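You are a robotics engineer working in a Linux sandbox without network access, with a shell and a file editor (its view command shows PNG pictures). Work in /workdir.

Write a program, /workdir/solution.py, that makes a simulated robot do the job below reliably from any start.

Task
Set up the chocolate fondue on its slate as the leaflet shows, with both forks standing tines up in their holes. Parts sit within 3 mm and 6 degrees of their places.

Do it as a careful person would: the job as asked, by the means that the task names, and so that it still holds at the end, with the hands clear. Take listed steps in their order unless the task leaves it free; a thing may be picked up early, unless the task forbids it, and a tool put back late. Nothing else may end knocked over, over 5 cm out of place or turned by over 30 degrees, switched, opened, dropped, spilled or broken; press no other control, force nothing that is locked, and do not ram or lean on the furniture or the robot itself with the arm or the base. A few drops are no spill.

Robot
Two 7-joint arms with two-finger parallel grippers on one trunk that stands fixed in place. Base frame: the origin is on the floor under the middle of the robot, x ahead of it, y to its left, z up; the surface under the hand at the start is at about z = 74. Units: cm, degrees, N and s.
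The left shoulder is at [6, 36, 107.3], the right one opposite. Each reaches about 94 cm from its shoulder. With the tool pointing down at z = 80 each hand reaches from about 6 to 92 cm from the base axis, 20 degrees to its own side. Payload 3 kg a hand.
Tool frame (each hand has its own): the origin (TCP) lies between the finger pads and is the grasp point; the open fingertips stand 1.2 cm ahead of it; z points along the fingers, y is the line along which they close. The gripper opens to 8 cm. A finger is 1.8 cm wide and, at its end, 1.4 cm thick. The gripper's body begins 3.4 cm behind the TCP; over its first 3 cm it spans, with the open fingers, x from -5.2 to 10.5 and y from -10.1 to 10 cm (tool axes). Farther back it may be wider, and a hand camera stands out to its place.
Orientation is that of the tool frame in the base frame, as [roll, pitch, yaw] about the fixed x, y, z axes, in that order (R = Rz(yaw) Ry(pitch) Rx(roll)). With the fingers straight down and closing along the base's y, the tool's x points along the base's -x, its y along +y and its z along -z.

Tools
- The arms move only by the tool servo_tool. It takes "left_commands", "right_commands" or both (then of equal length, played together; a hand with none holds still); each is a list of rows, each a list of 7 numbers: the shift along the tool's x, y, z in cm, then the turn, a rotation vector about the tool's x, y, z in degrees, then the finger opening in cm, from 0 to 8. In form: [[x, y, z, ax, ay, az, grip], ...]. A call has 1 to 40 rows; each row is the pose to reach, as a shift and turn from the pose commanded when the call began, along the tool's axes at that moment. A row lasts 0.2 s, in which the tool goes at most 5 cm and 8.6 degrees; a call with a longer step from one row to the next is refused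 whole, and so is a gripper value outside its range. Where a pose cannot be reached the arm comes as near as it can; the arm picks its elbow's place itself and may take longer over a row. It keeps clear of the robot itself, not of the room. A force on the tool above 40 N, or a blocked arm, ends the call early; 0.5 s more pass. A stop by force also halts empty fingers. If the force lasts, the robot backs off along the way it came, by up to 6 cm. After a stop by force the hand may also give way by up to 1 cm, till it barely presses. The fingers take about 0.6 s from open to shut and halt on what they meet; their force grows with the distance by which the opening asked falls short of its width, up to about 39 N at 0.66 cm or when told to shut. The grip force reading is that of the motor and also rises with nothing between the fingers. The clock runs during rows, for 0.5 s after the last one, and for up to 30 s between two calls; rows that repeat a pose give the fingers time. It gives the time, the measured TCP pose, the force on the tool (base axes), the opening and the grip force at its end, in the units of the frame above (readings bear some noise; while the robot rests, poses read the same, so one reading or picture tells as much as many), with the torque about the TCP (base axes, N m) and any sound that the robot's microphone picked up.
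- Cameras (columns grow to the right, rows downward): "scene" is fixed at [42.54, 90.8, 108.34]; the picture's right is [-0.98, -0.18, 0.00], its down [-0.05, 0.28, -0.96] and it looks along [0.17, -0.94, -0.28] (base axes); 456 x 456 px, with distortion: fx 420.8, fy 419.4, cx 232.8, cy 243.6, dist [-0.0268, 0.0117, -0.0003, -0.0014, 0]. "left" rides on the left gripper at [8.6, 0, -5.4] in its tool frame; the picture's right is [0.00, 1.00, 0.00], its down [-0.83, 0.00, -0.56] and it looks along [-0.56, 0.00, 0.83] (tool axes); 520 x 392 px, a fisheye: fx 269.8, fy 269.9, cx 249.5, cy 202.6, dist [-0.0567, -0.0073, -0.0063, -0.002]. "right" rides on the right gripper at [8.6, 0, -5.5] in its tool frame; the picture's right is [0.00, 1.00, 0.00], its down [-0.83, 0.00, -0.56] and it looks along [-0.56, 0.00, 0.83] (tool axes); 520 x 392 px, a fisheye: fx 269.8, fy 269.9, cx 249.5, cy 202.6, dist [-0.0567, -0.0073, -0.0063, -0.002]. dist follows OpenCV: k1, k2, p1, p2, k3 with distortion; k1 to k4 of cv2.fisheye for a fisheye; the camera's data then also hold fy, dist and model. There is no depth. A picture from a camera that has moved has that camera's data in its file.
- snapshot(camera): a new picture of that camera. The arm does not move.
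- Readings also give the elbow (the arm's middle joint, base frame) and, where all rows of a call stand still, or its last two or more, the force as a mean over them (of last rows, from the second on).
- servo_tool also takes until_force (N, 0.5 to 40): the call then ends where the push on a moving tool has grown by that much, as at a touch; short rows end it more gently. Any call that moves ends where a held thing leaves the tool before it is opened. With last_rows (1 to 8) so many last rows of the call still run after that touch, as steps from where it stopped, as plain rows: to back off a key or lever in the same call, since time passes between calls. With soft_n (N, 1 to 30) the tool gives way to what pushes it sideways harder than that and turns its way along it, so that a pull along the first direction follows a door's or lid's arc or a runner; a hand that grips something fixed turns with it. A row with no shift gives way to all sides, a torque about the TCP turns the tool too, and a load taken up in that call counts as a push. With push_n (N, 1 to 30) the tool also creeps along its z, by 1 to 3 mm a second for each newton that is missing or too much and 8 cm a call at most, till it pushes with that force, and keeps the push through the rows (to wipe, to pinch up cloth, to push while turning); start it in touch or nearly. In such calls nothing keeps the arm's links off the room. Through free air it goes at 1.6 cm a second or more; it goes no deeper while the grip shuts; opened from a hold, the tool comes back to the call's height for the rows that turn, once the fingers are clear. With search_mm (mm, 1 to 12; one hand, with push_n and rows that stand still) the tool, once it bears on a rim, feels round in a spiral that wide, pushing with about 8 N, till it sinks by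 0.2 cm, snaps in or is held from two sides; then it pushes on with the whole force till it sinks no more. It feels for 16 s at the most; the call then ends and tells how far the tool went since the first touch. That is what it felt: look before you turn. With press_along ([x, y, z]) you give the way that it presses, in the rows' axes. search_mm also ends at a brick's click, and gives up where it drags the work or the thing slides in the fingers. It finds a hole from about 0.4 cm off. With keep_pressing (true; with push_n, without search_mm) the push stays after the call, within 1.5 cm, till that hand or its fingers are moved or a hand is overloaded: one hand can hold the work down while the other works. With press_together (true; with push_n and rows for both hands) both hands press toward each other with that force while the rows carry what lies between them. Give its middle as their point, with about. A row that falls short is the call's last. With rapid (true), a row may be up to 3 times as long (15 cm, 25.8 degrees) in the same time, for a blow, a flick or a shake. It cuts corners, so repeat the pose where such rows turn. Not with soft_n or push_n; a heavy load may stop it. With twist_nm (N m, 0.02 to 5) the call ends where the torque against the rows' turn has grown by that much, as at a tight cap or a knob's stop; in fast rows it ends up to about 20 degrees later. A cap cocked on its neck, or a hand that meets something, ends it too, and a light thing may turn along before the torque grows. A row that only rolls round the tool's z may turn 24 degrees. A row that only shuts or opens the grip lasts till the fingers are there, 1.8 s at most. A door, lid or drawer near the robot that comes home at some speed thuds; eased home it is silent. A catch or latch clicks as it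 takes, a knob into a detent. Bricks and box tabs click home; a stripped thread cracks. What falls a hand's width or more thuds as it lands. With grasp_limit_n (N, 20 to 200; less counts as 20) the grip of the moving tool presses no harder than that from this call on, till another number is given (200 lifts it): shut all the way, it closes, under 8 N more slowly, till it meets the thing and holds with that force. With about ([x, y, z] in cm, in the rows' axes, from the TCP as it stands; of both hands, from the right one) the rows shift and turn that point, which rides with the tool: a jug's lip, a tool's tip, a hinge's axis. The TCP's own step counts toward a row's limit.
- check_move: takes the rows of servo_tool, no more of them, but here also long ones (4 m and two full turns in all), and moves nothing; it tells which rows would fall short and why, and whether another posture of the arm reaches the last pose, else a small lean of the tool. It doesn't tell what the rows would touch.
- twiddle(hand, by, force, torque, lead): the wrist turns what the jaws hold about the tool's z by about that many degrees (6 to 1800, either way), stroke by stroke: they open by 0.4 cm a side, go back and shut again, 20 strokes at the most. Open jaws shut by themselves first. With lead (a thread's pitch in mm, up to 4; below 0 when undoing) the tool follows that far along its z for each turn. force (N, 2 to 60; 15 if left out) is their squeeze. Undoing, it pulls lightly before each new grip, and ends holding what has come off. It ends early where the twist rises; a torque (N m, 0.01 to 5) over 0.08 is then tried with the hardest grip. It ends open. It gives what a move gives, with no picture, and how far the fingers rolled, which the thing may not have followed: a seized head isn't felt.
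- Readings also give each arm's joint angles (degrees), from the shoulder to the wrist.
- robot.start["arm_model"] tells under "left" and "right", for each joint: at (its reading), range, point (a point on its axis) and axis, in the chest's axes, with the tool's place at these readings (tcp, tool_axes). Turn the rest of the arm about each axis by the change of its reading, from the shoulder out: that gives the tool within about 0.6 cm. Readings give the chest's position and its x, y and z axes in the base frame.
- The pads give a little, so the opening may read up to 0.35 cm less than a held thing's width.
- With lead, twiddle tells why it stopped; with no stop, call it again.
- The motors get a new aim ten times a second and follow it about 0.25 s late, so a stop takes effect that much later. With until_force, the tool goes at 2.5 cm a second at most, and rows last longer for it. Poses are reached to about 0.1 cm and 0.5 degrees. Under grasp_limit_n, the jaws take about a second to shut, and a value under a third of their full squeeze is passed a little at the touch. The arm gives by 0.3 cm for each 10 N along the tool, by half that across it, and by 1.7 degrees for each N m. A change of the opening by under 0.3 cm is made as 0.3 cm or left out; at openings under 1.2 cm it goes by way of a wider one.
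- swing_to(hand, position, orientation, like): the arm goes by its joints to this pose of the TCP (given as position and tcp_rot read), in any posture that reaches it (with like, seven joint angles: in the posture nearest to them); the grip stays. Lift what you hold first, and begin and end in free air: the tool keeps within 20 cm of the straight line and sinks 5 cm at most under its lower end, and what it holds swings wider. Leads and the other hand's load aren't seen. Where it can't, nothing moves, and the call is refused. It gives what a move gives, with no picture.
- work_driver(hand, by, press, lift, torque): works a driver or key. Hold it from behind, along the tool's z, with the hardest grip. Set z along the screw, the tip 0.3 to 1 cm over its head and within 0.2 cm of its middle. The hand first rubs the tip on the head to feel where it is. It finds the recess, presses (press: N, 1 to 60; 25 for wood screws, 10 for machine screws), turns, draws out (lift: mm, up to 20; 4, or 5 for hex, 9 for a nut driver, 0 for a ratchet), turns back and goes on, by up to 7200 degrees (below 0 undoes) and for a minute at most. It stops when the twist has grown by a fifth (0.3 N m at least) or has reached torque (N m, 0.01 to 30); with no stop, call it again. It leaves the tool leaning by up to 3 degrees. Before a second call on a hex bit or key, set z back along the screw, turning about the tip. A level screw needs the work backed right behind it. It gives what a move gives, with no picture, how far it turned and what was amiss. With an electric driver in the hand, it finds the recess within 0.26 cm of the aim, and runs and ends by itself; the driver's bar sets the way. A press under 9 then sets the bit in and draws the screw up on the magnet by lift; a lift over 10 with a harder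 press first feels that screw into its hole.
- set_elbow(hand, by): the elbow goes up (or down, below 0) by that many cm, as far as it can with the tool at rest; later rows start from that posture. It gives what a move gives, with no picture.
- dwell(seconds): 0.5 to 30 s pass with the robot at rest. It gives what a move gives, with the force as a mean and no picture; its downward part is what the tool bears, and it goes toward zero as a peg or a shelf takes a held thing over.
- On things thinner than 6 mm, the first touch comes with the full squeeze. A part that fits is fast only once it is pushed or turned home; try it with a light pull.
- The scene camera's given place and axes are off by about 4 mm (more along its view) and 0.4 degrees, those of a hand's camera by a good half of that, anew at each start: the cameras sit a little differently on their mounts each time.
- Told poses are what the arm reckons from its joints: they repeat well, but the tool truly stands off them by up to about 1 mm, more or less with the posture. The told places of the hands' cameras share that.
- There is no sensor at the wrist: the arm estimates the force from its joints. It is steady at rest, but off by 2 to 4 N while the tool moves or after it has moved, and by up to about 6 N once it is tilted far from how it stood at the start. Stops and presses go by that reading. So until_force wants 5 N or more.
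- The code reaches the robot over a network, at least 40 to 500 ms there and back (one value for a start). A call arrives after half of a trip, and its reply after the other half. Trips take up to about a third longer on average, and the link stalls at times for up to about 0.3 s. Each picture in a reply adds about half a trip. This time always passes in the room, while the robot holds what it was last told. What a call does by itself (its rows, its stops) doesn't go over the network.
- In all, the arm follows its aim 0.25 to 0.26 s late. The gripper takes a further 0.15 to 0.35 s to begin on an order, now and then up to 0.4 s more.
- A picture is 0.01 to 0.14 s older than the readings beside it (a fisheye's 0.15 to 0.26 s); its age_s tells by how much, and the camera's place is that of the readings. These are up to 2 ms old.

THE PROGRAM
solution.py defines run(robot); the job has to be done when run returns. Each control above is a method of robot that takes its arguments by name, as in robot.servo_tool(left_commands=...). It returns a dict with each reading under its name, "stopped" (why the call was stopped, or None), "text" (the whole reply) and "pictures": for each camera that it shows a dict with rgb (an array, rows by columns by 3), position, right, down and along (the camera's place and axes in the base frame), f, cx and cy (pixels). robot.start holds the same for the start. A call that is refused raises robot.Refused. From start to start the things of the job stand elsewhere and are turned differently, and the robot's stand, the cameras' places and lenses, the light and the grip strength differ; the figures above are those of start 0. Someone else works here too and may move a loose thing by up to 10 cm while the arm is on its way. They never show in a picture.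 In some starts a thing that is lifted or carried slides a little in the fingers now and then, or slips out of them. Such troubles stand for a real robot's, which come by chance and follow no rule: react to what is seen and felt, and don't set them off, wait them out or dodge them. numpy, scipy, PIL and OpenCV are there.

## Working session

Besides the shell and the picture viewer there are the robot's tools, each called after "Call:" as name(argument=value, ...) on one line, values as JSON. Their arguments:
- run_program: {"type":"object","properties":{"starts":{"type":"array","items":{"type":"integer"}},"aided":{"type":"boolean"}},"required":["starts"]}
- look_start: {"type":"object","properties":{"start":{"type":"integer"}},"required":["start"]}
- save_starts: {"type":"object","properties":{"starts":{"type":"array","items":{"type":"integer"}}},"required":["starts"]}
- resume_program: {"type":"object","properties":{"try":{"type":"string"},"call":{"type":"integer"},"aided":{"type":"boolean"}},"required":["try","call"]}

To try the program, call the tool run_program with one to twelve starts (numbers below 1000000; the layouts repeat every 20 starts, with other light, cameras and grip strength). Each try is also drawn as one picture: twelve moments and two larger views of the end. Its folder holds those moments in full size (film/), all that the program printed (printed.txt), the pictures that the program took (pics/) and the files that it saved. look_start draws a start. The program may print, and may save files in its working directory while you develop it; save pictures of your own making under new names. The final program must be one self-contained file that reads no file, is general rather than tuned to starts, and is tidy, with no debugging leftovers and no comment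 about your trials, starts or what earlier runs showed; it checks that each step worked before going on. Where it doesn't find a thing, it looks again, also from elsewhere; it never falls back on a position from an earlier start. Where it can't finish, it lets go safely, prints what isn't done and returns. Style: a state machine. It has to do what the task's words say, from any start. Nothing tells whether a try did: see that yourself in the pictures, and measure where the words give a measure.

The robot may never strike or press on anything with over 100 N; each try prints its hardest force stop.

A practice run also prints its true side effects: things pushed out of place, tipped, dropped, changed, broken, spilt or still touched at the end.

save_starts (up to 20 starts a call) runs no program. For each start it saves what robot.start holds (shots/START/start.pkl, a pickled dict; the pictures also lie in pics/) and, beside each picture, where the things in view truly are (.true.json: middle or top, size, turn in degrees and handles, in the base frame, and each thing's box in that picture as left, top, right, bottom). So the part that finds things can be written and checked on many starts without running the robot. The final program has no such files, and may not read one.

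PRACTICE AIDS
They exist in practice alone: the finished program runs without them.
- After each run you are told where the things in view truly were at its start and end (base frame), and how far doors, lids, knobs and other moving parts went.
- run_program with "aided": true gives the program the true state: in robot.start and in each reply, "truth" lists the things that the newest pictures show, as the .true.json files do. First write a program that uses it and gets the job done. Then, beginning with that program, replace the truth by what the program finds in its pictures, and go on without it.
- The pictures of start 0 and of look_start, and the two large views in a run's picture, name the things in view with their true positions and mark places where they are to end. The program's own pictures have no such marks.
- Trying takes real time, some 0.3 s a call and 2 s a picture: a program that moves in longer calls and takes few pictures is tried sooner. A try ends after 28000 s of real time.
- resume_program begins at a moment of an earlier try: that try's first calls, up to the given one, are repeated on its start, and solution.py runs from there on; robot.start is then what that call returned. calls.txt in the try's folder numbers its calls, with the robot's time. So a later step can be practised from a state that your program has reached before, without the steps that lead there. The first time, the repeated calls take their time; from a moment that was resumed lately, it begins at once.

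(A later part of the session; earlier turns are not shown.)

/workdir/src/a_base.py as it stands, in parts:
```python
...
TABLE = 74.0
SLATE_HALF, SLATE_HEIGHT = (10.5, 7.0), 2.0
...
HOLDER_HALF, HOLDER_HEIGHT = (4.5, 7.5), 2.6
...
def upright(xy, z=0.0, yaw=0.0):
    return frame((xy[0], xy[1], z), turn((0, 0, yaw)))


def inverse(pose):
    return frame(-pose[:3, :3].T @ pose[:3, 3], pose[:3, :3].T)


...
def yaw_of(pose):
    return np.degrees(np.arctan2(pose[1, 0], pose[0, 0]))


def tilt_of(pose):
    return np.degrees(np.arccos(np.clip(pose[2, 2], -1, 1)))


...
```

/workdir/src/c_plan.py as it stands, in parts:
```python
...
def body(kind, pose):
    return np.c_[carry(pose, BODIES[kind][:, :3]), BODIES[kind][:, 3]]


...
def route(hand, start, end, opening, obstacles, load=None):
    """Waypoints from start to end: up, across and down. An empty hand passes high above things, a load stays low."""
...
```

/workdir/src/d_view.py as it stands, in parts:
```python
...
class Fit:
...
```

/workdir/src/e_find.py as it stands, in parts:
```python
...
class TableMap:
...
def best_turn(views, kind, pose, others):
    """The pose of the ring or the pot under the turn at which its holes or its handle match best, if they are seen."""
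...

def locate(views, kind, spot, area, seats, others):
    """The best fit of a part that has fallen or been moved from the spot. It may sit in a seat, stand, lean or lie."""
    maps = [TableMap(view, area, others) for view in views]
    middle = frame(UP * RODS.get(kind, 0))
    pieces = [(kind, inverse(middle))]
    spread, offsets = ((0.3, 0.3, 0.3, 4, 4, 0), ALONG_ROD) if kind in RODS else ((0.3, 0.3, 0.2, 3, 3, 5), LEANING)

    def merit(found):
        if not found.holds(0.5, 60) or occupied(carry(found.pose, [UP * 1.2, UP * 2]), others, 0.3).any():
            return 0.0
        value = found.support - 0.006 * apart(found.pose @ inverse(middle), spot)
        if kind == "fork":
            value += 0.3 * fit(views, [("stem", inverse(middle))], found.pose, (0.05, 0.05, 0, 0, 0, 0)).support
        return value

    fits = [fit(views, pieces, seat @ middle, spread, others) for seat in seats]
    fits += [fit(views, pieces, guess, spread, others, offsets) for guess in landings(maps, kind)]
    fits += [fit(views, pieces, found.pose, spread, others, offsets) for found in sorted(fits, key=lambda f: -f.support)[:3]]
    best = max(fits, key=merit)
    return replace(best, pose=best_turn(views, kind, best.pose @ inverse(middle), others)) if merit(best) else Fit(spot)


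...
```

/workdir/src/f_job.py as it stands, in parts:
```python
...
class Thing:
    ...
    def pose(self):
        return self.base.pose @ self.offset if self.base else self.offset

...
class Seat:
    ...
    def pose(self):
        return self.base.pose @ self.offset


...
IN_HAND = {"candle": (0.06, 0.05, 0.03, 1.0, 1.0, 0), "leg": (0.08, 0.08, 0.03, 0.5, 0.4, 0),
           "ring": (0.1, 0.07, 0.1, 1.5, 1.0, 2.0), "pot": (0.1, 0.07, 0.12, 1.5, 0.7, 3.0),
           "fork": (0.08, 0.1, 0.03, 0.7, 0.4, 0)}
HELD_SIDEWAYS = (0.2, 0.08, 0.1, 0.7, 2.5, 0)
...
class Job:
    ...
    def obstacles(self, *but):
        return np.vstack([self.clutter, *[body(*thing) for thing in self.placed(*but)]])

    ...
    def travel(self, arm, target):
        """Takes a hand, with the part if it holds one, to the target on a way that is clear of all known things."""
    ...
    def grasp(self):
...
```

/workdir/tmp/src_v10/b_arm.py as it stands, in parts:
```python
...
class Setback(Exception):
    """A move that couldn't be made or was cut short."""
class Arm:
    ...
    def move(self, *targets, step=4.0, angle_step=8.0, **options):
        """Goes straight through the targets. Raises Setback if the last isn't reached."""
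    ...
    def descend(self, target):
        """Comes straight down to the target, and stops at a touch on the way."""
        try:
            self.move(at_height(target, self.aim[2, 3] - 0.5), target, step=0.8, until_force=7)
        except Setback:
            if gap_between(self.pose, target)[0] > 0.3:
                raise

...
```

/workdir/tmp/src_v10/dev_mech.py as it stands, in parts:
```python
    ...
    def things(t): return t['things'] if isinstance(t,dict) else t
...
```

```bash
cd /workdir && sed -n 1,300p src/f_job.py
```

```text
# ---------------------------------------------------------------------------------------------- the job

RING_SEAT = SLATE_HEIGHT + LEG_LENGTH - 2 * PEG_LENGTH


@dataclass(eq=False)
class Thing:
    """A thing and its pose, kept relative to what it rides on: the holder, the slate, an arm or nothing."""
    kind: str
    base: object = None
    offset: np.ndarray = None
    seat: object = None
    done: bool = False
    lost: bool = False

    @property
    def known(self):
        return not self.lost and getattr(self.base, "known", True)

    @property
    def pose(self):
        return self.base.pose @ self.offset if self.base else self.offset

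    def put(self, pose, base=None):
        self.base, self.offset = base, inverse(base.pose) @ pose if base else pose
        self.seat, self.done, self.lost = None, False, False


@dataclass(eq=False)
class Seat:
    """A place for a kind of part on the slate or in the holder, and how deep the part sinks in there."""
    name: str
    kind: str
    base: Thing
    offset: np.ndarray
    sink: float

    @property
    def pose(self):
        return self.base.pose @ self.offset


def leaflet(slate):
    """The seats on the slate, in the order of the leaflet's steps."""
    return [Seat("candle", "candle", slate, upright(WARMER, SLATE_HEIGHT - RECESS_DEPTH), RECESS_DEPTH),
            *[Seat(f"leg {n}", "leg", slate, upright(hole, SLATE_HEIGHT - PEG_LENGTH), PEG_LENGTH)
              for n, hole in enumerate(LEG_HOLES, 1)],
            Seat("ring", "ring", slate, upright(WARMER, RING_SEAT), PEG_LENGTH),
            Seat("pot", "pot", slate, upright(WARMER, RING_SEAT + RING_HEIGHT - POT_FOOT), POT_FOOT),
            *[Seat(f"fork {n}", "fork", slate, upright(hole, SLATE_HEIGHT - FORK_SINK), FORK_SINK)
              for n, hole in enumerate(FORK_HOLES, 1)]]


def slots(holder):
    return [Seat("slot", kind, holder, upright(hole, HOLDER_HEIGHT - sink), sink)
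            for kind, holes, sink in (("leg", LEG_SLOTS, PEG_LENGTH), ("fork", FORK_SLOTS, FORK_SINK)) for hole in holes]


class Reach(Enum):
    """How well it is known how far a part reaches below the fingers."""
    AS_GRASPED = auto()
    DOUBTFUL = auto()
    FELT = auto()


class State(Enum):
    LOOK_AROUND = auto()
    CALIBRATE = auto()
    CHOOSE = auto()
    SIGHT = auto()
    APPROACH = auto()
    GRASP = auto()
    LIFT = auto()
    CARRY = auto()
    ALIGN = auto()
    FEEL = auto()
    INSERT = auto()
    RELEASE = auto()
    CHECK = auto()
    INSPECT = auto()
    RECOVER = auto()
    SEARCH = auto()
    PUT_BACK = auto()
    GIVE_UP = auto()
    PARK = auto()
    END = auto()


MOST_ATTEMPTS = 8
MOST_VISITS = {State.LOOK_AROUND: 4, State.ALIGN: 14, State.RECOVER: 5, State.SEARCH: 4}
LOOKOUTS = [("left", (50, 20, 110), 0), ("right", (50, -16, 110), 0), ("left", (66, 14, 108), 0),
            ("right", (66, -14, 108), 0), ("left", (62, 28, 104), -50), ("right", (48, 0, 104), 50)]
MERIT = {"slate": 1.1, "holder": 1.3, "ring": 1.0, "pot": 0.8, "candle": 1.35}
HOVER = {"candle": 2.8, "leg": 4.5, "ring": 2.4, "pot": 3.4, "fork": 4.6}
LONGEST_SLIDE = {"candle": 0.9, "leg": 2.8, "ring": 0.8, "pot": 1.9, "fork": 3.0}
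PERIOD = {"candle": 1, "leg": 1, "ring": 120, "pot": 360, "fork": 180}
END_OVER_END = frame(UP * LEG_LENGTH, turn((180, 0, 0)))
NEARBY = level_offsets(0.9, 0.15, 4.5)
NUDGES = [(0, 0), (0, 0), (0.1, 0), (-0.1, 0), (0, 0.1), (0, -0.1), (0, 0), (0.18, 0), (-0.18, 0)]

# Spreads expected in x, y, z and the turns about them.
IN_HAND = {"candle": (0.06, 0.05, 0.03, 1.0, 1.0, 0), "leg": (0.08, 0.08, 0.03, 0.5, 0.4, 0),
           "ring": (0.1, 0.07, 0.1, 1.5, 1.0, 2.0), "pot": (0.1, 0.07, 0.12, 1.5, 0.7, 3.0),
           "fork": (0.08, 0.1, 0.03, 0.7, 0.4, 0)}
HELD_SIDEWAYS = (0.2, 0.08, 0.1, 0.7, 2.5, 0)
AS_SEEN = (0.5, 0.5, 0.05, 0.1, 0.1, 3.0)
AS_PUT = (0.2, 0.2, 0.2, 2.0, 2.0, 3.0)


class Job:
    """The state machine. Each state is the method of its name, and returns the next state."""

    def __init__(self, robot):
        self.arms = {hand: Arm(robot, hand) for hand in SIDE}
        self.things = [Thing(kind, lost=True) for kind in ("slate", "holder", "pot", "ring", "candle")]
        self.slate, self.holder = self.things[:2]
        self.steps, self.slots = leaflet(self.slate), slots(self.holder)
        self.things += [Thing(slot.kind, self.holder, slot.offset, slot) for slot in self.slots]
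        self.clutter = np.zeros((0, 4))
        self.arm = self.arms["left"]
        self.part = self.plan = self.source = self.hold = None
        self.reach, self.slid, self.misses = Reach.AS_GRASPED, 0.0, 0
        self.visits, self.attempts, self.shunned = Counter(), Counter(), []
        self.trouble = ""

    def run(self):
        state = State.LOOK_AROUND
        while state is not State.END:
            self.visits[state] += 1
            if self.visits[state] > MOST_VISITS.get(state, np.inf):
                state = State.PUT_BACK if self.holding and not self.visits[State.PUT_BACK] else State.GIVE_UP
                continue
            try:
                state = getattr(self, state.name.lower())()
            except Setback as setback:
                self.trouble = str(setback)
                self.shun_plan()
                state = {State.GIVE_UP: State.PARK, State.PARK: State.END}.get(state, State.RECOVER)
        names = ", ".join(step.name for step in self.undone)
        print(f"Not done: {names} ({self.trouble})." if names else "The fondue is set up.")

    # ------------------------------------------------------------------------------------------ what is where

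    @property
    def undone(self):
        return [step for step in self.steps if not any(thing.done and thing.seat is step for thing in self.things)]

    @property
    def holding(self):
        return self.part is not None and self.part.base is self.arm

    @property
    def by_tines(self):
        return self.part.kind == "fork" and not self.plan.grasp.sideways

    @property
    def gripped(self):
        """Whether the fingers stand as far apart as the part is thick."""
        return abs(self.arm.width - self.plan.grasp.width) < min(0.6 * self.plan.grasp.width, 0.3)

    @property
    def goal(self):
        """The pose that the part is to get."""
        return self.plan.seat.pose @ upright((0, 0), 0, self.plan.spin)

    def shun_plan(self):
        if self.plan and not any(plan is self.plan for plan in self.shunned):
            self.shunned.append(self.plan)

    def lose(self, thing):
        thing.lost, thing.done = True, False
        self.trouble = f"the {thing.kind} isn't where it was"
        return State.RECOVER

    def placed(self, *but):
        """Kind and pose of the things whose place is known."""
        return [(thing.kind, thing.pose) for thing in self.things if thing.known and thing not in but]

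    def obstacles(self, *but):
        return np.vstack([self.clutter, *[body(*thing) for thing in self.placed(*but)]])

    def free_seats(self, part):
        taken = [thing.seat for thing in self.things if thing is not part]
        return [seat for seat in self.steps + self.slots if seat.kind == part.kind and seat not in taken]

    def book(self, part, pose, turn_known):
        """Notes where a part was seen: loose, in a seat, or in its seat as the leaflet wants it."""
        part.put(pose)
        for seat in self.free_seats(part):
            offset = inverse(seat.pose) @ pose
            if np.linalg.norm(offset[:3, 3]) < 0.25 and tilt_of(offset) < 3.5:
                part.put(seat.pose @ upright((0, 0), 0, yaw_of(offset)), seat.base)
                part.seat = seat
                part.done = seat in self.steps and turn_known and abs(wrap(yaw_of(offset), PERIOD[part.kind])) < 4

    def group(self, thing):
        """The outline pieces of a thing and of the rods that stand in it, and the other things, which may hide them."""
        rods = [rod for rod in self.things if rod.base is thing and rod.kind in RODS and rod.known]
        return [(thing.kind, np.eye(4))] + [(rod.kind, rod.offset) for rod in rods], self.placed(thing, *rods)

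    def relocate(self, view, thing):
        """Measures a thing anew, near its last place or else anywhere on the table. Tells whether it was seen."""
        pieces, others = self.group(thing)
        level = upright(thing.pose[:2, 3], thing.pose[2, 3])
        resting = inverse(level) @ thing.pose
        found = fit([view], [(kind, resting @ offset) for kind, offset in pieces], level, ON_TABLE, others, NEARBY)
        if found.holds(0.5, 20):
            thing.put(best_turn([view], thing.kind, found.pose @ resting, others))
            return True
        if thing.kind in MERIT:
            found, merit = find(TableMap(view), pieces, others)
            if merit > MERIT[thing.kind]:
                thing.put(found.pose)
                return True
        return False

    def measure_base(self, view):
        """Measures the slate or holder that the seat is on closely, and tells whether it was seen near its last place."""
        base = self.plan.seat.base
        pieces, others = self.group(base)
        found = fit([view], pieces, base.pose, AS_SEEN, others)
        if not found.holds(0.7, 40):
            found = max(found, fit([view], pieces, base.pose, AS_SEEN, others, NEARBY), key=lambda f: f.support)
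        if found.holds(0.5, 40):
            base.put(upright(found.pose[:2, 3], TABLE, yaw_of(found.pose)))
        return found.holds(0.5, 40)

    def measure_hold(self, view):
        """Measures how the part sits in the fingers, where it may have slid down, and tells whether it was seen."""
        kind, others, tool = self.part.kind, self.placed(self.part), inverse(self.hold)
        spread = HELD_SIDEWAYS if self.plan.grasp.sideways else IN_HAND[kind]
        pivot = upright((0, 0), tool[2, 3], tool_angles(tool)[0])
        pieces, guess = [(kind, inverse(pivot))], self.arm.pose @ self.hold @ pivot
        found = fit([view], pieces, guess, spread, others)
        if self.reach is not Reach.FELT or not found.holds(0.4):
            slides = [frame(-UP * drop) for drop in np.arange(-0.5, max(LONGEST_SLIDE[kind] - self.slid, 0), 0.05)]
            slid = fit([view], pieces, guess, np.add(spread, (0, 0, 0.3, 0, 0, 0)), others, np.array(slides))
            drop = -(inverse(guess) @ slid.pose)[2, 3]
            if slid.holds(max(found.support + 0.1, 0.45)) and abs(drop) > 0.2:
                found, self.reach, self.slid = slid, Reach.DOUBTFUL, self.slid + drop
                self.hold = inverse(self.arm.pose) @ found.pose @ inverse(pivot)
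        if found.holds(0.4):
            self.part.put(found.pose @ inverse(pivot), self.arm)
        return found.holds(0.4)

    # ------------------------------------------------------------------------------------------ getting about

    def travel(self, arm, target):
        """Takes a hand, with the part if it holds one, to the target on a way that is clear of all known things."""
        if self.holding and arm is self.arm:
            load = body(self.part.kind, self.part.offset)
            way, pace = route(arm.hand, arm.aim, target, arm.width, self.obstacles(self.part), load), 0.7
        else:
            way, pace = route(arm.hand, arm.aim, target, max(arm.opening, arm.width), self.obstacles()), 1.0
        if way is None:
            raise Setback("no clear way")
        if way:
            arm.move(*way, step=4.0 * pace, angle_step=8.0 * pace)

    def withdraw(self, arm):
        if apart(arm.aim, rest(arm.hand)) > 1:
            self.travel(arm, rest(arm.hand))

    def take_turn(self, hand):
        """Gets the other arm out of the way of the one that is to work."""
        self.arm = self.arms[other(hand)]
        self.withdraw(self.arm)
        self.arm = self.arms[hand]

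    def first_free(self, poses):
        """The first of the tool poses that the working arm can take with room to spare, or None."""
        obstacles = self.obstacles()
        return next((pose for pose in poses
                     if burden(self.arm.hand, pose, self.arm.opening, obstacles, least=2.0, ample=2.1) < 3), None)

    def look_from(self, hand, position, yaw):
        self.take_turn(hand)
        self.travel(self.arm, tool_pose(position, yaw))
        return self.arm.look()

    def look_round(self, spot):
        """Pictures of a spot on the table under three turns of the wrist."""
        toward, views = unit((shoulder(self.arm.hand) - spot[:3, 3]) * (1, 1, 0)), []
        for yaw in np.array([-70, 0, 70]) - 25 * SIDE[self.arm.hand]:
            pose = self.first_free(tool_pose((*(spot[:3, 3] + back * toward)[:2], TABLE + rise), yaw)
                                   for back in (4, 8, 12, 16, 20) for rise in (21, 25))
            if pose is not None:
                self.travel(self.arm, pose)
                views.append(self.arm.look())
        return views

    def above_seat(self, gap):
        """The tool pose that holds the part upright at the gap above the mouth of its seat."""
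        return shifted(self.goal, UP * (self.plan.seat.sink + gap)) @ inverse(self.part.offset)

    # ------------------------------------------------------------------------------------------ states: getting ready

    def look_around(self):
        """Finds all that stands on the table, from further lookouts for as long as something is missing."""
        merits, maps = {thing: 0.0 for thing in self.things if thing.lost and thing.kind in MERIT}, []
```

```bash
cd /workdir && sed -n 300,600p src/f_job.py; cat src/dev_wrap.py; cat an.py
```

```text
        merits, maps = {thing: 0.0 for thing in self.things if thing.lost and thing.kind in MERIT}, []
        for lookout in LOOKOUTS:
            maps.append(TableMap(self.look_from(*lookout)))
            for thing in merits:
                found, merit = find(maps[-1], self.group(thing)[0], [])
                if merit > max(merits[thing], MERIT[thing.kind]):
                    merits[thing] = merit
                    thing.put(found.pose)
            missing = [thing.kind for thing in merits if thing.lost]
            if len(maps) >= 2 and not missing:
                break
        if missing:
            self.trouble = "not found: " + ", ".join(missing)
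            return State.GIVE_UP
        if not len(self.clutter):
            self.clutter = np.vstack([clutter(table_map, self.placed()) for table_map in maps[:2]])
        return State.CALIBRATE

    def calibrate(self):
        """Finds how each hand's camera sits on its mount."""
        for hand in ("right", "left"):
            if self.arms[hand].mount is None:
                self.take_turn(hand)
                result = calibrate(self.look_round(self.slate.pose), self.slate.pose, self.placed(self.slate))
                if result is None:
                    return self.lose(self.slate)
                self.arm.mount, self.slate.offset = result
        return State.CHOOSE

    def options(self, part):
        """Ways to deal with a part: (cost, plan, part, its offset). A fallen rod may be stood up in any free seat."""
        hand_costs = {hand: 0.0 if arm is self.arm else 0.7 for hand, arm in self.arms.items()}
        seats = [part.seat] if part.seat in self.steps else self.free_seats(part)
        ends = [np.eye(4), END_OVER_END] if part.kind == "leg" and lies(part.pose) else [np.eye(4)]
        for seat, (flips, end) in product(seats if lies(part.pose) else seats[:1], enumerate(ends)):
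            plan = best_plan(part.kind, part.pose @ end, seat, self.obstacles(part), hand_costs, self.shunned)
            if plan:
                cost = plan.cost + 2 * flips + 4 * (seat in self.slots) + 10 * (part.seat is not None)
                yield cost, plan, part, part.offset @ end

    def choose(self):
        """Picks the leaflet's next step, and the part, hand and grasp for it."""
        if self.slate.lost or self.holder.lost or any(arm.mount is None for arm in self.arms.values()):
            return State.LOOK_AROUND
        if any(thing.lost for thing in self.things):
            return State.SEARCH
        step = next(iter(self.undone), None)
        self.attempts[step] += 1
        if self.attempts[step] > MOST_ATTEMPTS:
            return State.GIVE_UP
        if step is None:
            return State.INSPECT
        if self.attempts[step] == 1:
            self.shunned.clear()
        options = [option for part in self.things if part.kind == step.kind and not part.done
                   for option in self.options(part)]
        if not options:
            self.trouble = f"no hand can get at the {step.kind}"
            return State.GIVE_UP
        _, self.plan, self.part, self.part.offset = min(options, key=lambda option: option[0])
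        self.visits.clear()
        self.take_turn(self.plan.hand)
        self.arm.opening = self.plan.grasp.jaws
        wide = step.kind in ("ring", "pot")
        return State.SIGHT if wide or self.attempts[step] > 2 or self.plan.grasp.sideways else State.APPROACH

    def sight(self):
        """Measures the seat from above beforehand, where the part in the hand will hide much of its surroundings."""
        pose = self.goal @ self.plan.grasp.pose
        above = self.first_free(shifted(pose, UP * rise) for rise in (4, 7, 10))
        self.travel(self.arm, shifted(pose, UP * 4) if above is None else above)
        if not self.measure_base(self.arm.look()):
            return self.lose(self.plan.seat.base)
        return State.APPROACH

    # ------------------------------------------------------------------------------------------ states: one part

    def approach(self):
        """Comes down onto the part in stages and looks at it at each, since it may be moved meanwhile."""
        arm, anchor, grasp = self.arm, self.part.base or self.part, self.plan.grasp.pose
        pick, hover = self.part.pose @ grasp, HOVER[self.part.kind]
        high = self.first_free(at_height(pick, z) for z in np.arange(CRUISE, pick[2, 3] + hover + 3, -3))
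        rises = [hover, 0.0] if high is None else [high[2, 3] - pick[2, 3], hover, 0.0]
        self.travel(arm, shifted(pick, UP * rises[0]))
        for rise in rises:
            if rise < rises[0]:
                arm.descend(shifted(pick, UP * rise))
            if not self.relocate(arm.look(), anchor):
                return self.lose(anchor)
            distance, angle = gap_between(pick, self.part.pose @ grasp)
            if distance > (1.5 if rise else 0.4) or angle > 10:
                self.trouble = f"the {anchor.kind} has moved"
                return State.RECOVER
            pick = self.part.pose @ grasp
        return State.GRASP

    def grasp(self):
        arm, part = self.arm, self.part
        arm.settle(part.pose @ self.plan.grasp.pose)
        arm.grip(0.0, grasp_limit_n=20 if part.kind == "candle" else 200)
        if not self.gripped:
            if self.by_tines and arm.width > self.plan.grasp.width:
                part.offset = part.offset @ upright((0, 0), 0, 60)
            else:
                self.lose(part)
            raise Setback(f"the fingers missed the {part.kind}")
        self.source = replace(part)
        in_hand = inverse(arm.pose) @ part.pose
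        self.hold = shifted(in_hand, (0, -(in_hand @ self.plan.grasp.pose)[1, 3], 0))
        part.put(arm.pose @ self.hold, arm)
        self.reach = Reach.DOUBTFUL if self.plan.grasp.sideways else Reach.AS_GRASPED
        self.slid, self.misses = 0.0, 0
        return State.LIFT

    def lift(self):
        self.arm.move(shifted(self.arm.aim, UP * 2.6), step=1.0)
        self.measure_hold(self.arm.look())
        if not self.gripped:
            raise Setback(f"the {self.part.kind} has slipped out")
        return State.CARRY

    def carry(self):
        self.travel(self.arm, self.above_seat(2.2))
        return State.ALIGN

    def align(self):
        """Measures the part in the fingers and the seat's base in the same picture, and lines the two up."""
        base = self.plan.seat.base
        for _ in range(3):
            view, sighted, goal = self.arm.look(), base.offset, self.goal
            if not self.measure_hold(view):
                raise Setback(f"the {self.part.kind} isn't seen in the fingers")
            if not self.measure_base(view):
                self.relocate(view, base)
                raise Setback(f"the {base.kind} isn't where it was")
            if self.part.kind in ("ring", "pot") and not self.misses and apart(goal, self.goal) < 0.4:
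                base.offset = sighted
            if self.reach is Reach.DOUBTFUL and self.part.kind in RODS:
                return State.FEEL
            distance, angle = gap_between(self.arm.pose, self.above_seat(0.6))
            if distance < 0.3 and angle < 1.5:
                break
            self.arm.move(self.above_seat(0.6), step=0.6, angle_step=2.0)
        return State.INSERT

    def feel(self):
        """Finds how far a rod reaches below the fingers, by touching the flat top beside its hole."""
        arm, seat, obstacles = self.arm, self.plan.seat, self.obstacles(self.part)
        aside = max((shifted(self.above_seat(0.6), step) for step in circle(1.1, 0, 6)),
                    key=lambda pose: clearance(arm.hand, pose, arm.width, obstacles))
        arm.move(at_height(aside, max(arm.aim[2, 3], aside[2, 3])), step=0.6, angle_step=2.0)
        if not arm.lower(arm.aim[2, 3] - aside[2, 3] + 1.2 + max(self.slid, 0)):
            raise Setback(f"the {self.part.kind}'s end isn't felt")
        top = seat.pose[2, 3] + seat.sink
        self.slid += (arm.pose @ self.hold)[2, 3] - top
        self.hold = inverse(arm.pose) @ at_height(arm.pose @ self.hold, top)
        self.part.put(at_height(self.part.pose, top), arm)
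        self.reach = Reach.FELT
        arm.move(shifted(arm.aim, UP * 0.6), self.above_seat(0.6), step=0.6, angle_step=2.0)
        return State.ALIGN

    def insert(self):
        """Lowers the part till it bears; a small one gets a second push to find its way in. Else it is lifted again."""
        arm, part, sink = self.arm, self.part, self.plan.seat.sink
        heading = turn((0, 0, tool_angles(arm.aim)[0]))
        target = shifted(self.above_seat(0.25), heading @ (*NUDGES[self.misses % len(NUDGES)], 0))
        arm.move(target, step=0.3)
        arm.settle(target, part.offset)
        height = sink + 0.25
        for force in (6,) if part.kind in ("ring", "pot") else (6, 12):
            arm.lower(height + 0.9 + (0 if part.kind in RODS else max(self.slid, 0)), force)
            if not self.gripped:
                raise Setback(f"the {part.kind} has slipped out")
            height = part.pose[2, 3] - self.goal[2, 3]
            if height < 0.5 * sink:
                part.put(self.goal)
                return State.RELEASE
        arm.move(shifted(arm.aim, UP * (sink + 0.3)), step=0.6)
        self.trouble = f"the {part.kind} doesn't go into its seat"
        self.reach, self.misses = Reach.DOUBTFUL, self.misses + 1
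        return State.ALIGN

    def release(self):
        self.arm.grip(self.plan.grasp.jaws - 0.6)
        self.arm.move(shifted(self.arm.aim, UP * 4), step=1.5)
        return State.CHECK

    def check(self):
        """Looks at the part that was let go, to see whether it sits in its seat."""
        view, part, base = self.arm.look(), self.part, self.plan.seat.base
        offset = inverse(base.pose) @ part.pose
        self.measure_base(view)
        found = fit([view], [(part.kind, np.eye(4))], base.pose @ offset, AS_PUT, self.placed(part))
        if not found.holds(0.5):
            return self.lose(part)
        self.book(part, found.pose, part.kind != "fork" or self.by_tines)
        if not part.done:
            self.trouble = f"the {part.kind} doesn't sit as it should"
        return State.CHOOSE

    # ------------------------------------------------------------------------------------------ states: ending, mending

    def inspect(self):
        """Looks the finished fondue over once more."""
        return State.PARK if self.audit(self.look_round(self.slate.pose)) else State.CHOOSE

    def audit(self, views):
        """Tells whether all seated parts that the pictures show are still there; the pot vouches for the ring."""
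        for part in self.things:
            if part.seat and part.known and part.kind != "ring":
                found = fit(views, [(part.kind, np.eye(4))], part.pose, AS_PUT, self.placed(part))
                if found.seen >= 60 and found.support < 0.3:
                    self.lose(part)
        return not any(thing.lost for thing in self.things)

    def recover(self):
        """Backs off upward: with the part if it is still held, else with open fingers."""
        arm = self.arm
        if self.holding:
            arm.grip(0.0)
            if self.gripped:
                arm.move(shifted(arm.aim, UP * 2))
                return State.CARRY
            self.part.put(self.part.pose)
            self.lose(self.part)
        if self.plan and arm.hand == self.plan.hand and arm.opening < self.plan.grasp.jaws - 0.7:
            arm.grip(self.plan.grasp.jaws)
        if arm.aim[2, 3] < CRUISE:
            arm.move(at_height(arm.aim, min(arm.aim[2, 3] + 8, CRUISE)), step=2.0)
        return State.CHOOSE

    def search(self):
        """Looks for a part that has fallen or been moved: round its last place first, then from the lookouts too."""
        part = next(thing for thing in self.things if thing.lost)
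        seats = [seat.pose for seat in self.free_seats(part)]

        def best_within(radius):
            area = surroundings(part.pose, radius, self.clutter)
            return locate(views, part.kind, part.pose, area, seats, self.placed()) if views else Fit(part.pose)

        views = self.look_round(part.pose)
        found = best_within(22)
        if found.support < 0.6:
            views += [self.look_from(*lookout) for lookout in LOOKOUTS[:4]]
            found = max(found, best_within(45), key=lambda f: f.support)
        if found.support < 0.5:
            self.trouble = f"not found: {part.kind}"
            return State.GIVE_UP
        self.book(part, found.pose, part.kind != "fork")
        self.audit(views)
        return State.CHOOSE

    def put_back(self):
        """Returns a part that can't be seated to where it was taken from, so that it can be taken in another way."""
        self.shun_plan()
        self.travel(self.arm, shifted(self.source.pose, UP * 2) @ inverse(self.part.offset))
        self.arm.lower(2.6 + max(self.slid, 0))
        self.part.put(self.part.pose)
        return State.RELEASE

    def give_up(self):
        """Sets down what is still held."""
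        if self.holding:
            self.arm.lower(body(self.part.kind, self.part.pose)[:, 2].min() - TABLE + 1)
            self.arm.grip(self.plan.grasp.jaws)
            self.part.put(self.part.pose)
        return State.PARK

    def park(self):
        self.withdraw(self.arm)
        self.withdraw(self.arms[other(self.arm.hand)])
        return State.END


def run(robot):
    Job(robot).run()


# ---- dev logging
import pickle,time,traceback
_print=print; _TXT=[]
def print(*a,**k):
    s=' '.join(map(str,a)); _TXT.append(s)
    if s.startswith(('Not done','The fondue')): _print(s[:150])
_LOG=[]; _J=[None]; _ST=['']; _TR=[None]
def _pv(P): return np.r_[P[:3,3],Rotation.from_matrix(P[:3,:3]).as_rotvec(degrees=True)]
class _R:
    def __init__(s,r): s.r=r; s.start=r.start; s.Refused=r.Refused
    def snapshot(s,**k):
        r=s.r.snapshot(**k); j=_J[0]; a=j.arms.get(k['camera']); _TR[0]=r.get('truth')
        _LOG.append(dict(tag=_ST[0],t=a and a.reply['t'],hand=k['camera'],pic=r['pictures'][k['camera']],truth=r.get('truth'),pose=a and a.pose,width=a and a.width,mount=a and a.mount,kind=j.part.kind if j.part else '',
            world=[(t.kind,t.pose if t.known else None,type(t.base).__name__ if isinstance(t.base,Arm) else t.base and t.base.kind) for t in j.things],part=j.things.index(j.part) if j.part else None,hold=j.hold,grasp=j.plan and j.plan.grasp.pose,seats=[x.pose for x in j.free_seats(t)] if _ST[0]=='search' and (t:=next((t for t in j.things if t.lost),None)) else None,lost=[(t.kind,t.pose) for t in j.things if t.lost and t.offset is not None],clutter=j.clutter))
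        return r
    def __getattr__(s,n):
        def f(**k):
            r=getattr(s.r,n)(**k)
            if r.get('stopped') and 'as much as was asked' not in r['stopped']: print('    STOP',r['stopped'])
            snd=[l for l in r['text'].split('\n') if 'sound' in l.lower() or 'heard' in l.lower()]
            if snd: print('    SOUND',snd)
            return r
        return f
_fit=fit
def fit(views,pieces,guess,freedom=ON_TABLE,others=(),offsets=None):
    f=_fit(views,pieces,guess,freedom,others,offsets)
    import sys
    who=sys._getframe(1).f_code.co_name
    if who not in('find','calibrate','best_turn') and who not in('merit','<listcomp>') and (who!='locate' or f.support>.5) and (who!='audit' or f.support<.6): print(f'    [{len(_LOG)-1}] {who} {pieces[0][0]}{"*" if offsets is not None else ""} s{f.support:.2f}/{f.seen}',_pv(inverse(guess)@f.pose))
    return f
_find=find
def find(m,pieces,others,*a,**k):
    f,mer=_find(m,pieces,others,*a,**k); print(f'    [{len(_LOG)-1}] find {pieces[0][0]} m{mer:.2f}',*((f'{f.support:.2f}/{f.seen}',f.pose[:3,3],round(yaw_of(f.pose))) if f else ())); return f,mer
def _wrap(name):
    m=getattr(Job,name)
    def g(j):
        _ST[0]=name; t0=time.process_time()
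        print(f"{name} {j.plan.seat.name if j.plan else ''} t{max(a.reply['t'] for a in j.arms.values())}")
        try: r=_drop(j) if name=='carry' and _DROPS(j) else m(j)
        except Setback as e: print('    SETBACK',e); raise
        if r in(State.RECOVER,State.GIVE_UP) or name=='check' and not j.part.done: print('    TROUBLE',j.trouble)
        if name=='choose' and r in(State.SIGHT,State.APPROACH): print('    plan',j.plan.seat.name,j.plan.hand,j.part.pose[:3,3],tool_angles(j.part.pose@j.plan.grasp.pose),tool_angles(j.goal@j.plan.grasp.pose),round(j.plan.cost,1))
        if name=='feel': print('    slid',round(j.slid,2))
        if name=='calibrate': print('    mounts',*[_pv(a.mount) for a in j.arms.values() if a.mount is not None])
        if name=='grasp': print('    width',j.arm.width)
        if name in('check',) and _TR[0]:
            T=_TR[0]['things'] if isinstance(_TR[0],dict) else _TR[0]
            print('    truth',[(t['centre'],t['yaw'],t['tilt'],t['foot_top_z']) for t in T if t['name'].endswith(j.part.kind) and np.linalg.norm(np.array(t['centre'][:2])-j.goal[:2,3])<3.2],j.goal[:3,3])
        if time.process_time()-t0>5: print('    cpu',round(time.process_time()-t0,1))
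        return r
    setattr(Job,name,g)
for _s in State:
    if hasattr(Job,_s.name.lower()): _wrap(_s.name.lower())
_lower=Arm.lower
def _low(a,d,*x,**k):
    j=_J[0]; off=lambda:(j.part.pose[:3,3]-j.goal[:3,3])@turn((0,0,tool_angles(a.aim)[0]))
    b=off(); r=_lower(a,d,*x,**k); print('    lower',r,b,'->',off(),a.reply[a.hand+'_contact_force']); return r
Arm.lower=_low
_locate=locate
def locate(views,kind,*a):
    p=_locate(views,kind,*a); print('    LOCATE',kind,len(views),round(p.support,2),p.seen,p.pose[:3,3],p.pose[:3,2])
    if _TR[0]: print('      truth',[(t['centre'],t['yaw'],t['tilt']) for t in (_TR[0]['things'] if isinstance(_TR[0],dict) else _TR[0]) if t['name'].endswith(kind)])
    return p
DROP=dict(leg=.6,fork=.8,candle=.5,ring=.3)
_RNG=[None]; _DONE=set()
def _DROPS(j):
    k=j.part
    if k in _DONE: return False
    _DONE.add(k); return _RNG[0].random()<DROP.get(k.kind,0)
def _drop(j):
    a=j.arm; way=route(a.hand,a.aim,j.above_seat(2.2),a.width,j.obstacles(j.part),body(j.part.kind,j.part.offset))
    poses,start=[],a.aim
    for t in way: poses+=between(a.hand,start,t,eased(2.8,5.6)); start=t
    poses+=[start]*3
    n=int(_RNG[0].integers(1,5 if j.part.kind=='pot' else len(poses)-3)); aim=a.aim
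    if n>2: a.play(poses[:n-2])
    a.opening=j.plan.grasp.jaws; a.play(poses[max(n-2,0):n+2]); a.play([a.aim]*3)
    print('    DROP',j.part.kind,n,len(poses),j.part.pose[:3,3])
    raise Setback('forced drop')
def run(robot):
    _RNG[0]=np.random.default_rng(int(np.asarray(robot.start['pictures']['left']['rgb'],np.int64).sum()))
    np.set_printoptions(precision=2,suppress=True,linewidth=200)
    j=_J[0]=Job(_R(robot))
    try: j.run()
    except Exception: traceback.print_exc(); raise
    finally: pickle.dump(_LOG,open('log.pkl','wb')); open('dev.txt','w').write('\n'.join(_TXT)+'\n')
import sys,glob,re
exec(open('dv.py').read())
def TT(e): t=e['truth']; return (t['things'] if isinstance(t,dict) else t) or []
H={'leg':3.9,'fork':8.1,'candle':.9,'ring':.5,'pot':2.85}
for d in sorted(sum([glob.glob(f'runs/{a}*') for a in sys.argv[1:]],[])):
    L=pickle.load(open(d+'/log.pkl','rb')); txt=open(d+'/dev.txt').read().split('\n')
    print('==',d,len(L),'pics; lowers',sum('lower' in l for l in txt))
    for i,l in enumerate(txt):
        if any(w in l for w in('SETBACK','STOP','SOUND','Not done','TROUBLE','DROP','LOCATE','      truth','slid ')): print('   ',[x for x in txt[:i] if x[:1]!=' '][-1],'|',l.strip()[:110])
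        if l.strip().startswith('lower'):
            v=[float(x) for x in re.findall(r'-?\d+\.\d*',l)]
            if abs(v[5])>.3 or 'False' in l: print('   ',[x for x in txt[:i] if x[:1]!=' '][-1],'|',l.strip())
    if not L[0]['truth']: continue
    last=None
    for k,e in enumerate(L):
        if e['tag'] in('lift','align','insert') :
            if e['tag']=='lift': hold=e['hold']; last=np.zeros(3)
            c=carry(e['pose']@hold,(0,-2.6 if e['kind']=='pot' else 0,H[e['kind']]))
            ts=[t for t in TT(e) if t['name'].endswith(e['kind'])]
            if not ts: continue
            t=min(ts,key=lambda t:np.linalg.norm(t['centre']-c)); dd=(t['centre']-c)@e['pose'][:3,:3]
            if np.linalg.norm(dd-last)>.25: print(f"    [{k}] {e['tag']} {e['kind']} true offset in tool",dd,'tilt',t['tilt'],'w',e['width']); last=dd
```

```bash
cd /workdir && for d in runs/00[6-9]* runs/010*; do [ -f $d/dev.txt ] && echo -n "$d: " && awk '/^insert candle/{f=1;next} /^[a-z]/{f=0} f&&/lower/{printf "%s | ", $0}' $d/dev.txt | sed 's/  */ /g' | cut -c1-250 && echo; done 2>/dev/null | head -50; ls runs | head -80 | tr '\n' ' '
```

```text
runs/008_start101:  lower True [-0. 0.05 0.94] -> [-0.01 -0.01 0.01] [0.4, 0.6, -1.5] | 

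runs/008_start103:  lower True [-0. 0.02 0.83] -> [ 0.05 0.07 -0.01] [0.6, 0.6, -0.1] | 

runs/008_start104:  lower True [-0.06 -0.06 0.82] -> [ 0.04 -0.02 0. ] [-0.3, 1.6, 0.3] | 

runs/008_start105:  lower True [-0.08 0.1 0.88] -> [-0.02 0.06 0. ] [0.3, -0.7, 1.5] | 

runs/008_start106:  lower True [ 0.04 -0.02 0.87] -> [ 0.04 -0. -0. ] [0.6, 1.3, -0.5] | 

runs/008_start107:  lower True [0.01 0.01 0.92] -> [ 0.01 -0.02 -0. ] [-0.8, -0.3, 1.4] | 

runs/008_start108:  lower True [0. 0.04 0.86] -> [-0.01 0.04 0.53] [-0.5, 0.8, 1.6] | lower True [0. 0.02 0.87] -> [-0.04 0.01 0.5 ] [0.1, 1.3, 0.9] | lower True [ 0.09 -0.01 0.87] -> [ 0.09 -0.01 0.56] [0.1, 0.4, 1.2] | lower True [-0.07 -0.01 0.92] -> [-0.08 -0.04 -0

runs/008_start109:  lower True [-0.02 -0.01 0.82] -> [0.01 0.03 0.06] [0.1, -1.3, -0.6] | 

runs/009_start110:  lower False [-0.01 0.01 0.87] -> [-0.01 0.04 -0.95] [-1.1, 0.8, -0.4] | lower False [-0.01 0.04 -0.95] -> [-0.01 0.04 -0.95] [-1.1, 0.8, -0.4] | lower False [-0.02 -0. 0.86] -> [-0. 0.02 -0.96] [0.0, -0.5, -0.8] | lower False [-0. 0.02 -0.96] -> [-0

runs/009_start111:  lower True [-0.02 0.02 0.89] -> [-0.01 0.04 0.01] [-2.0, 0.2, -0.2] | 

runs/009_start112:  lower True [-0. -0.03 0.88] -> [ 0.06 -0.01 0.01] [-1.2, -1.8, 0.6] | 

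runs/009_start113:  lower True [ 0.02 -0.03 0.89] -> [ 0.07 -0.06 -0.02] [-0.3, -0.8, 4.6] | 

runs/009_start114: 
runs/009_start115:  lower True [ 0.07 -0.06 0.81] -> [ 0.08 -0.06 -0.12] [-0.6, 2.1, 1.0] | 

runs/009_start116:  lower True [0.01 0.05 0.86] -> [0.05 0.03 0.01] [0.2, -1.4, 0.9] | 

runs/009_start117:  lower True [-0.02 -0. 0.83] -> [0.06 0.03 0.01] [-0.8, -1.2, -0.4] | 

runs/009_start118:  lower True [ 0.01 -0.02 0.81] -> [ 0.09 0.01 -0.01] [0.2, -0.7, 0.2] | 

runs/009_start119:  lower True [-0.01 0.01 0.87] -> [-0.01 0.03 0.01] [0.1, 1.0, 1.0] | 

runs/009_start120:  lower True [0.03 0.08 0.79] -> [0.06 0.05 0.49] [-0.4, 0.8, 0.8] | lower True [0.06 0.05 0.49] -> [0.07 0.06 0.01] [0.4, 0.3, 0.6] | 

runs/009_start122:  lower True [0. 0.02 0.81] -> [0.02 0.03 0.03] [-0.6, -0.7, 1.5] | 

runs/010_start110:  lower True [-0.03 0.03 0.85] -> [-0.03 0.05 -0. ] [-0.1, -0.3, 0.2] | 

runs/010_start112:  lower True [ 0.03 -0.01 0.86] -> [ 0.06 -0.02 -0. ] [0.1, -1.1, 1.6] | 

runs/010_start114:  lower True [ 0.02 -0.03 0.82] -> [-0.01 -0.06 -0. ] [-0.9, 0.4, -0.5] | 

runs/010_start115:  lower True [0.03 0.01 0.86] -> [ 0.04 0.01 -0.03] [0.2, 2.3, 0.4] | 

runs/010_start117:  lower True [ 0.05 -0.01 0.91] -> [ 0.05 -0.01 -0.01] [-2.9, -0.7, 0.4] | 

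002_start1 003_start2 004_start2 005_start2 006_start0 006_start2 007_start2 008_start101 008_start103 008_start104 008_start105 008_start106 008_start107 008_start108 008_start109 009_start110 009_start111 009_start112 009_start113 009_start114 009_start115 009_start116 009_start117 009_start118 009_start119 009_start120 009_start122 010_start110 010_start112 010_start114 010_start115 010_start117 011_start0 011_start1 011_start2 011_start3 011_start4 011_start5 011_start6 011_start7 
```

```bash
cd /workdir && cp -r src tmp/src_v11 && python - <<'P'
import re
p='src/e_find.py'; s=open(p).read()
s=s.replace('''def locate(views, kind, spot, area, seats, others):''','''def rested(pose):
    """The pose set level on the table, the slate or the holder, if it is nearly so."""
    floor = min(TABLE + np.array([0.0, SLATE_HEIGHT, HOLDER_HEIGHT]), key=lambda z: abs(z - pose[2, 3]))
    return upright(pose[:2, 3], floor, yaw_of(pose)) if tilt_of(pose) < 4 and abs(floor - pose[2, 3]) < 0.2 else pose


def locate(views, kind, spot, area, seats, others):''')
s=s.replace('''    return replace(best, pose=best_turn(views, kind, best.pose @ inverse(middle), others)) if merit(best) else Fit(spot)
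''','''    if not merit(best):
        return Fit(spot)
    return replace(best, pose=best_turn(views, kind, rested(best.pose @ inverse(middle)), others))
''')
open(p,'w').write(s)
p='src/f_job.py'; s=open(p).read()
s=s.replace('''        spread = HELD_SIDEWAYS if self.plan.grasp.sideways else IN_HAND[kind]
''','''        spread = np.multiply(HELD_SIDEWAYS if self.plan.grasp.sideways else IN_HAND[kind], 3 if self.misses else 1)
''')
s=s.replace('''np.add(spread, (0, 0, 0.3, 0, 0, 0))''','''spread + (0, 0, 0.3, 0, 0, 0)''')
old=s[s.index('    def travel(self'):s.index('    def withdraw')]
new='''    def travel(self, arm, target):
        """Takes a hand to the target on a way that is clear of all known things. With a part it comes down gently."""
        loaded = self.holding and arm is self.arm
        if loaded:
            load = body(self.part.kind, self.part.offset)
            way, pace = route(arm.hand, arm.aim, target, arm.width, self.obstacles(self.part), load), 0.7
        else:
            way, pace = route(arm.hand, arm.aim, target, max(arm.opening, arm.width), self.obstacles()), 1.0
        if way is None:
            raise Setback("no clear way")
        sinks = loaded and len(way) > 1 and way[-2][2, 3] > target[2, 3] + 1
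        if way:
            arm.move(*way[:len(way) - sinks], step=4.0 * pace, angle_step=8.0 * pace)
        if sinks:
            arm.descend(target)

'''
s=s.replace(old,new)
open(p,'w').write(s)
P
./build.sh dev
```

```text
(no output)
```

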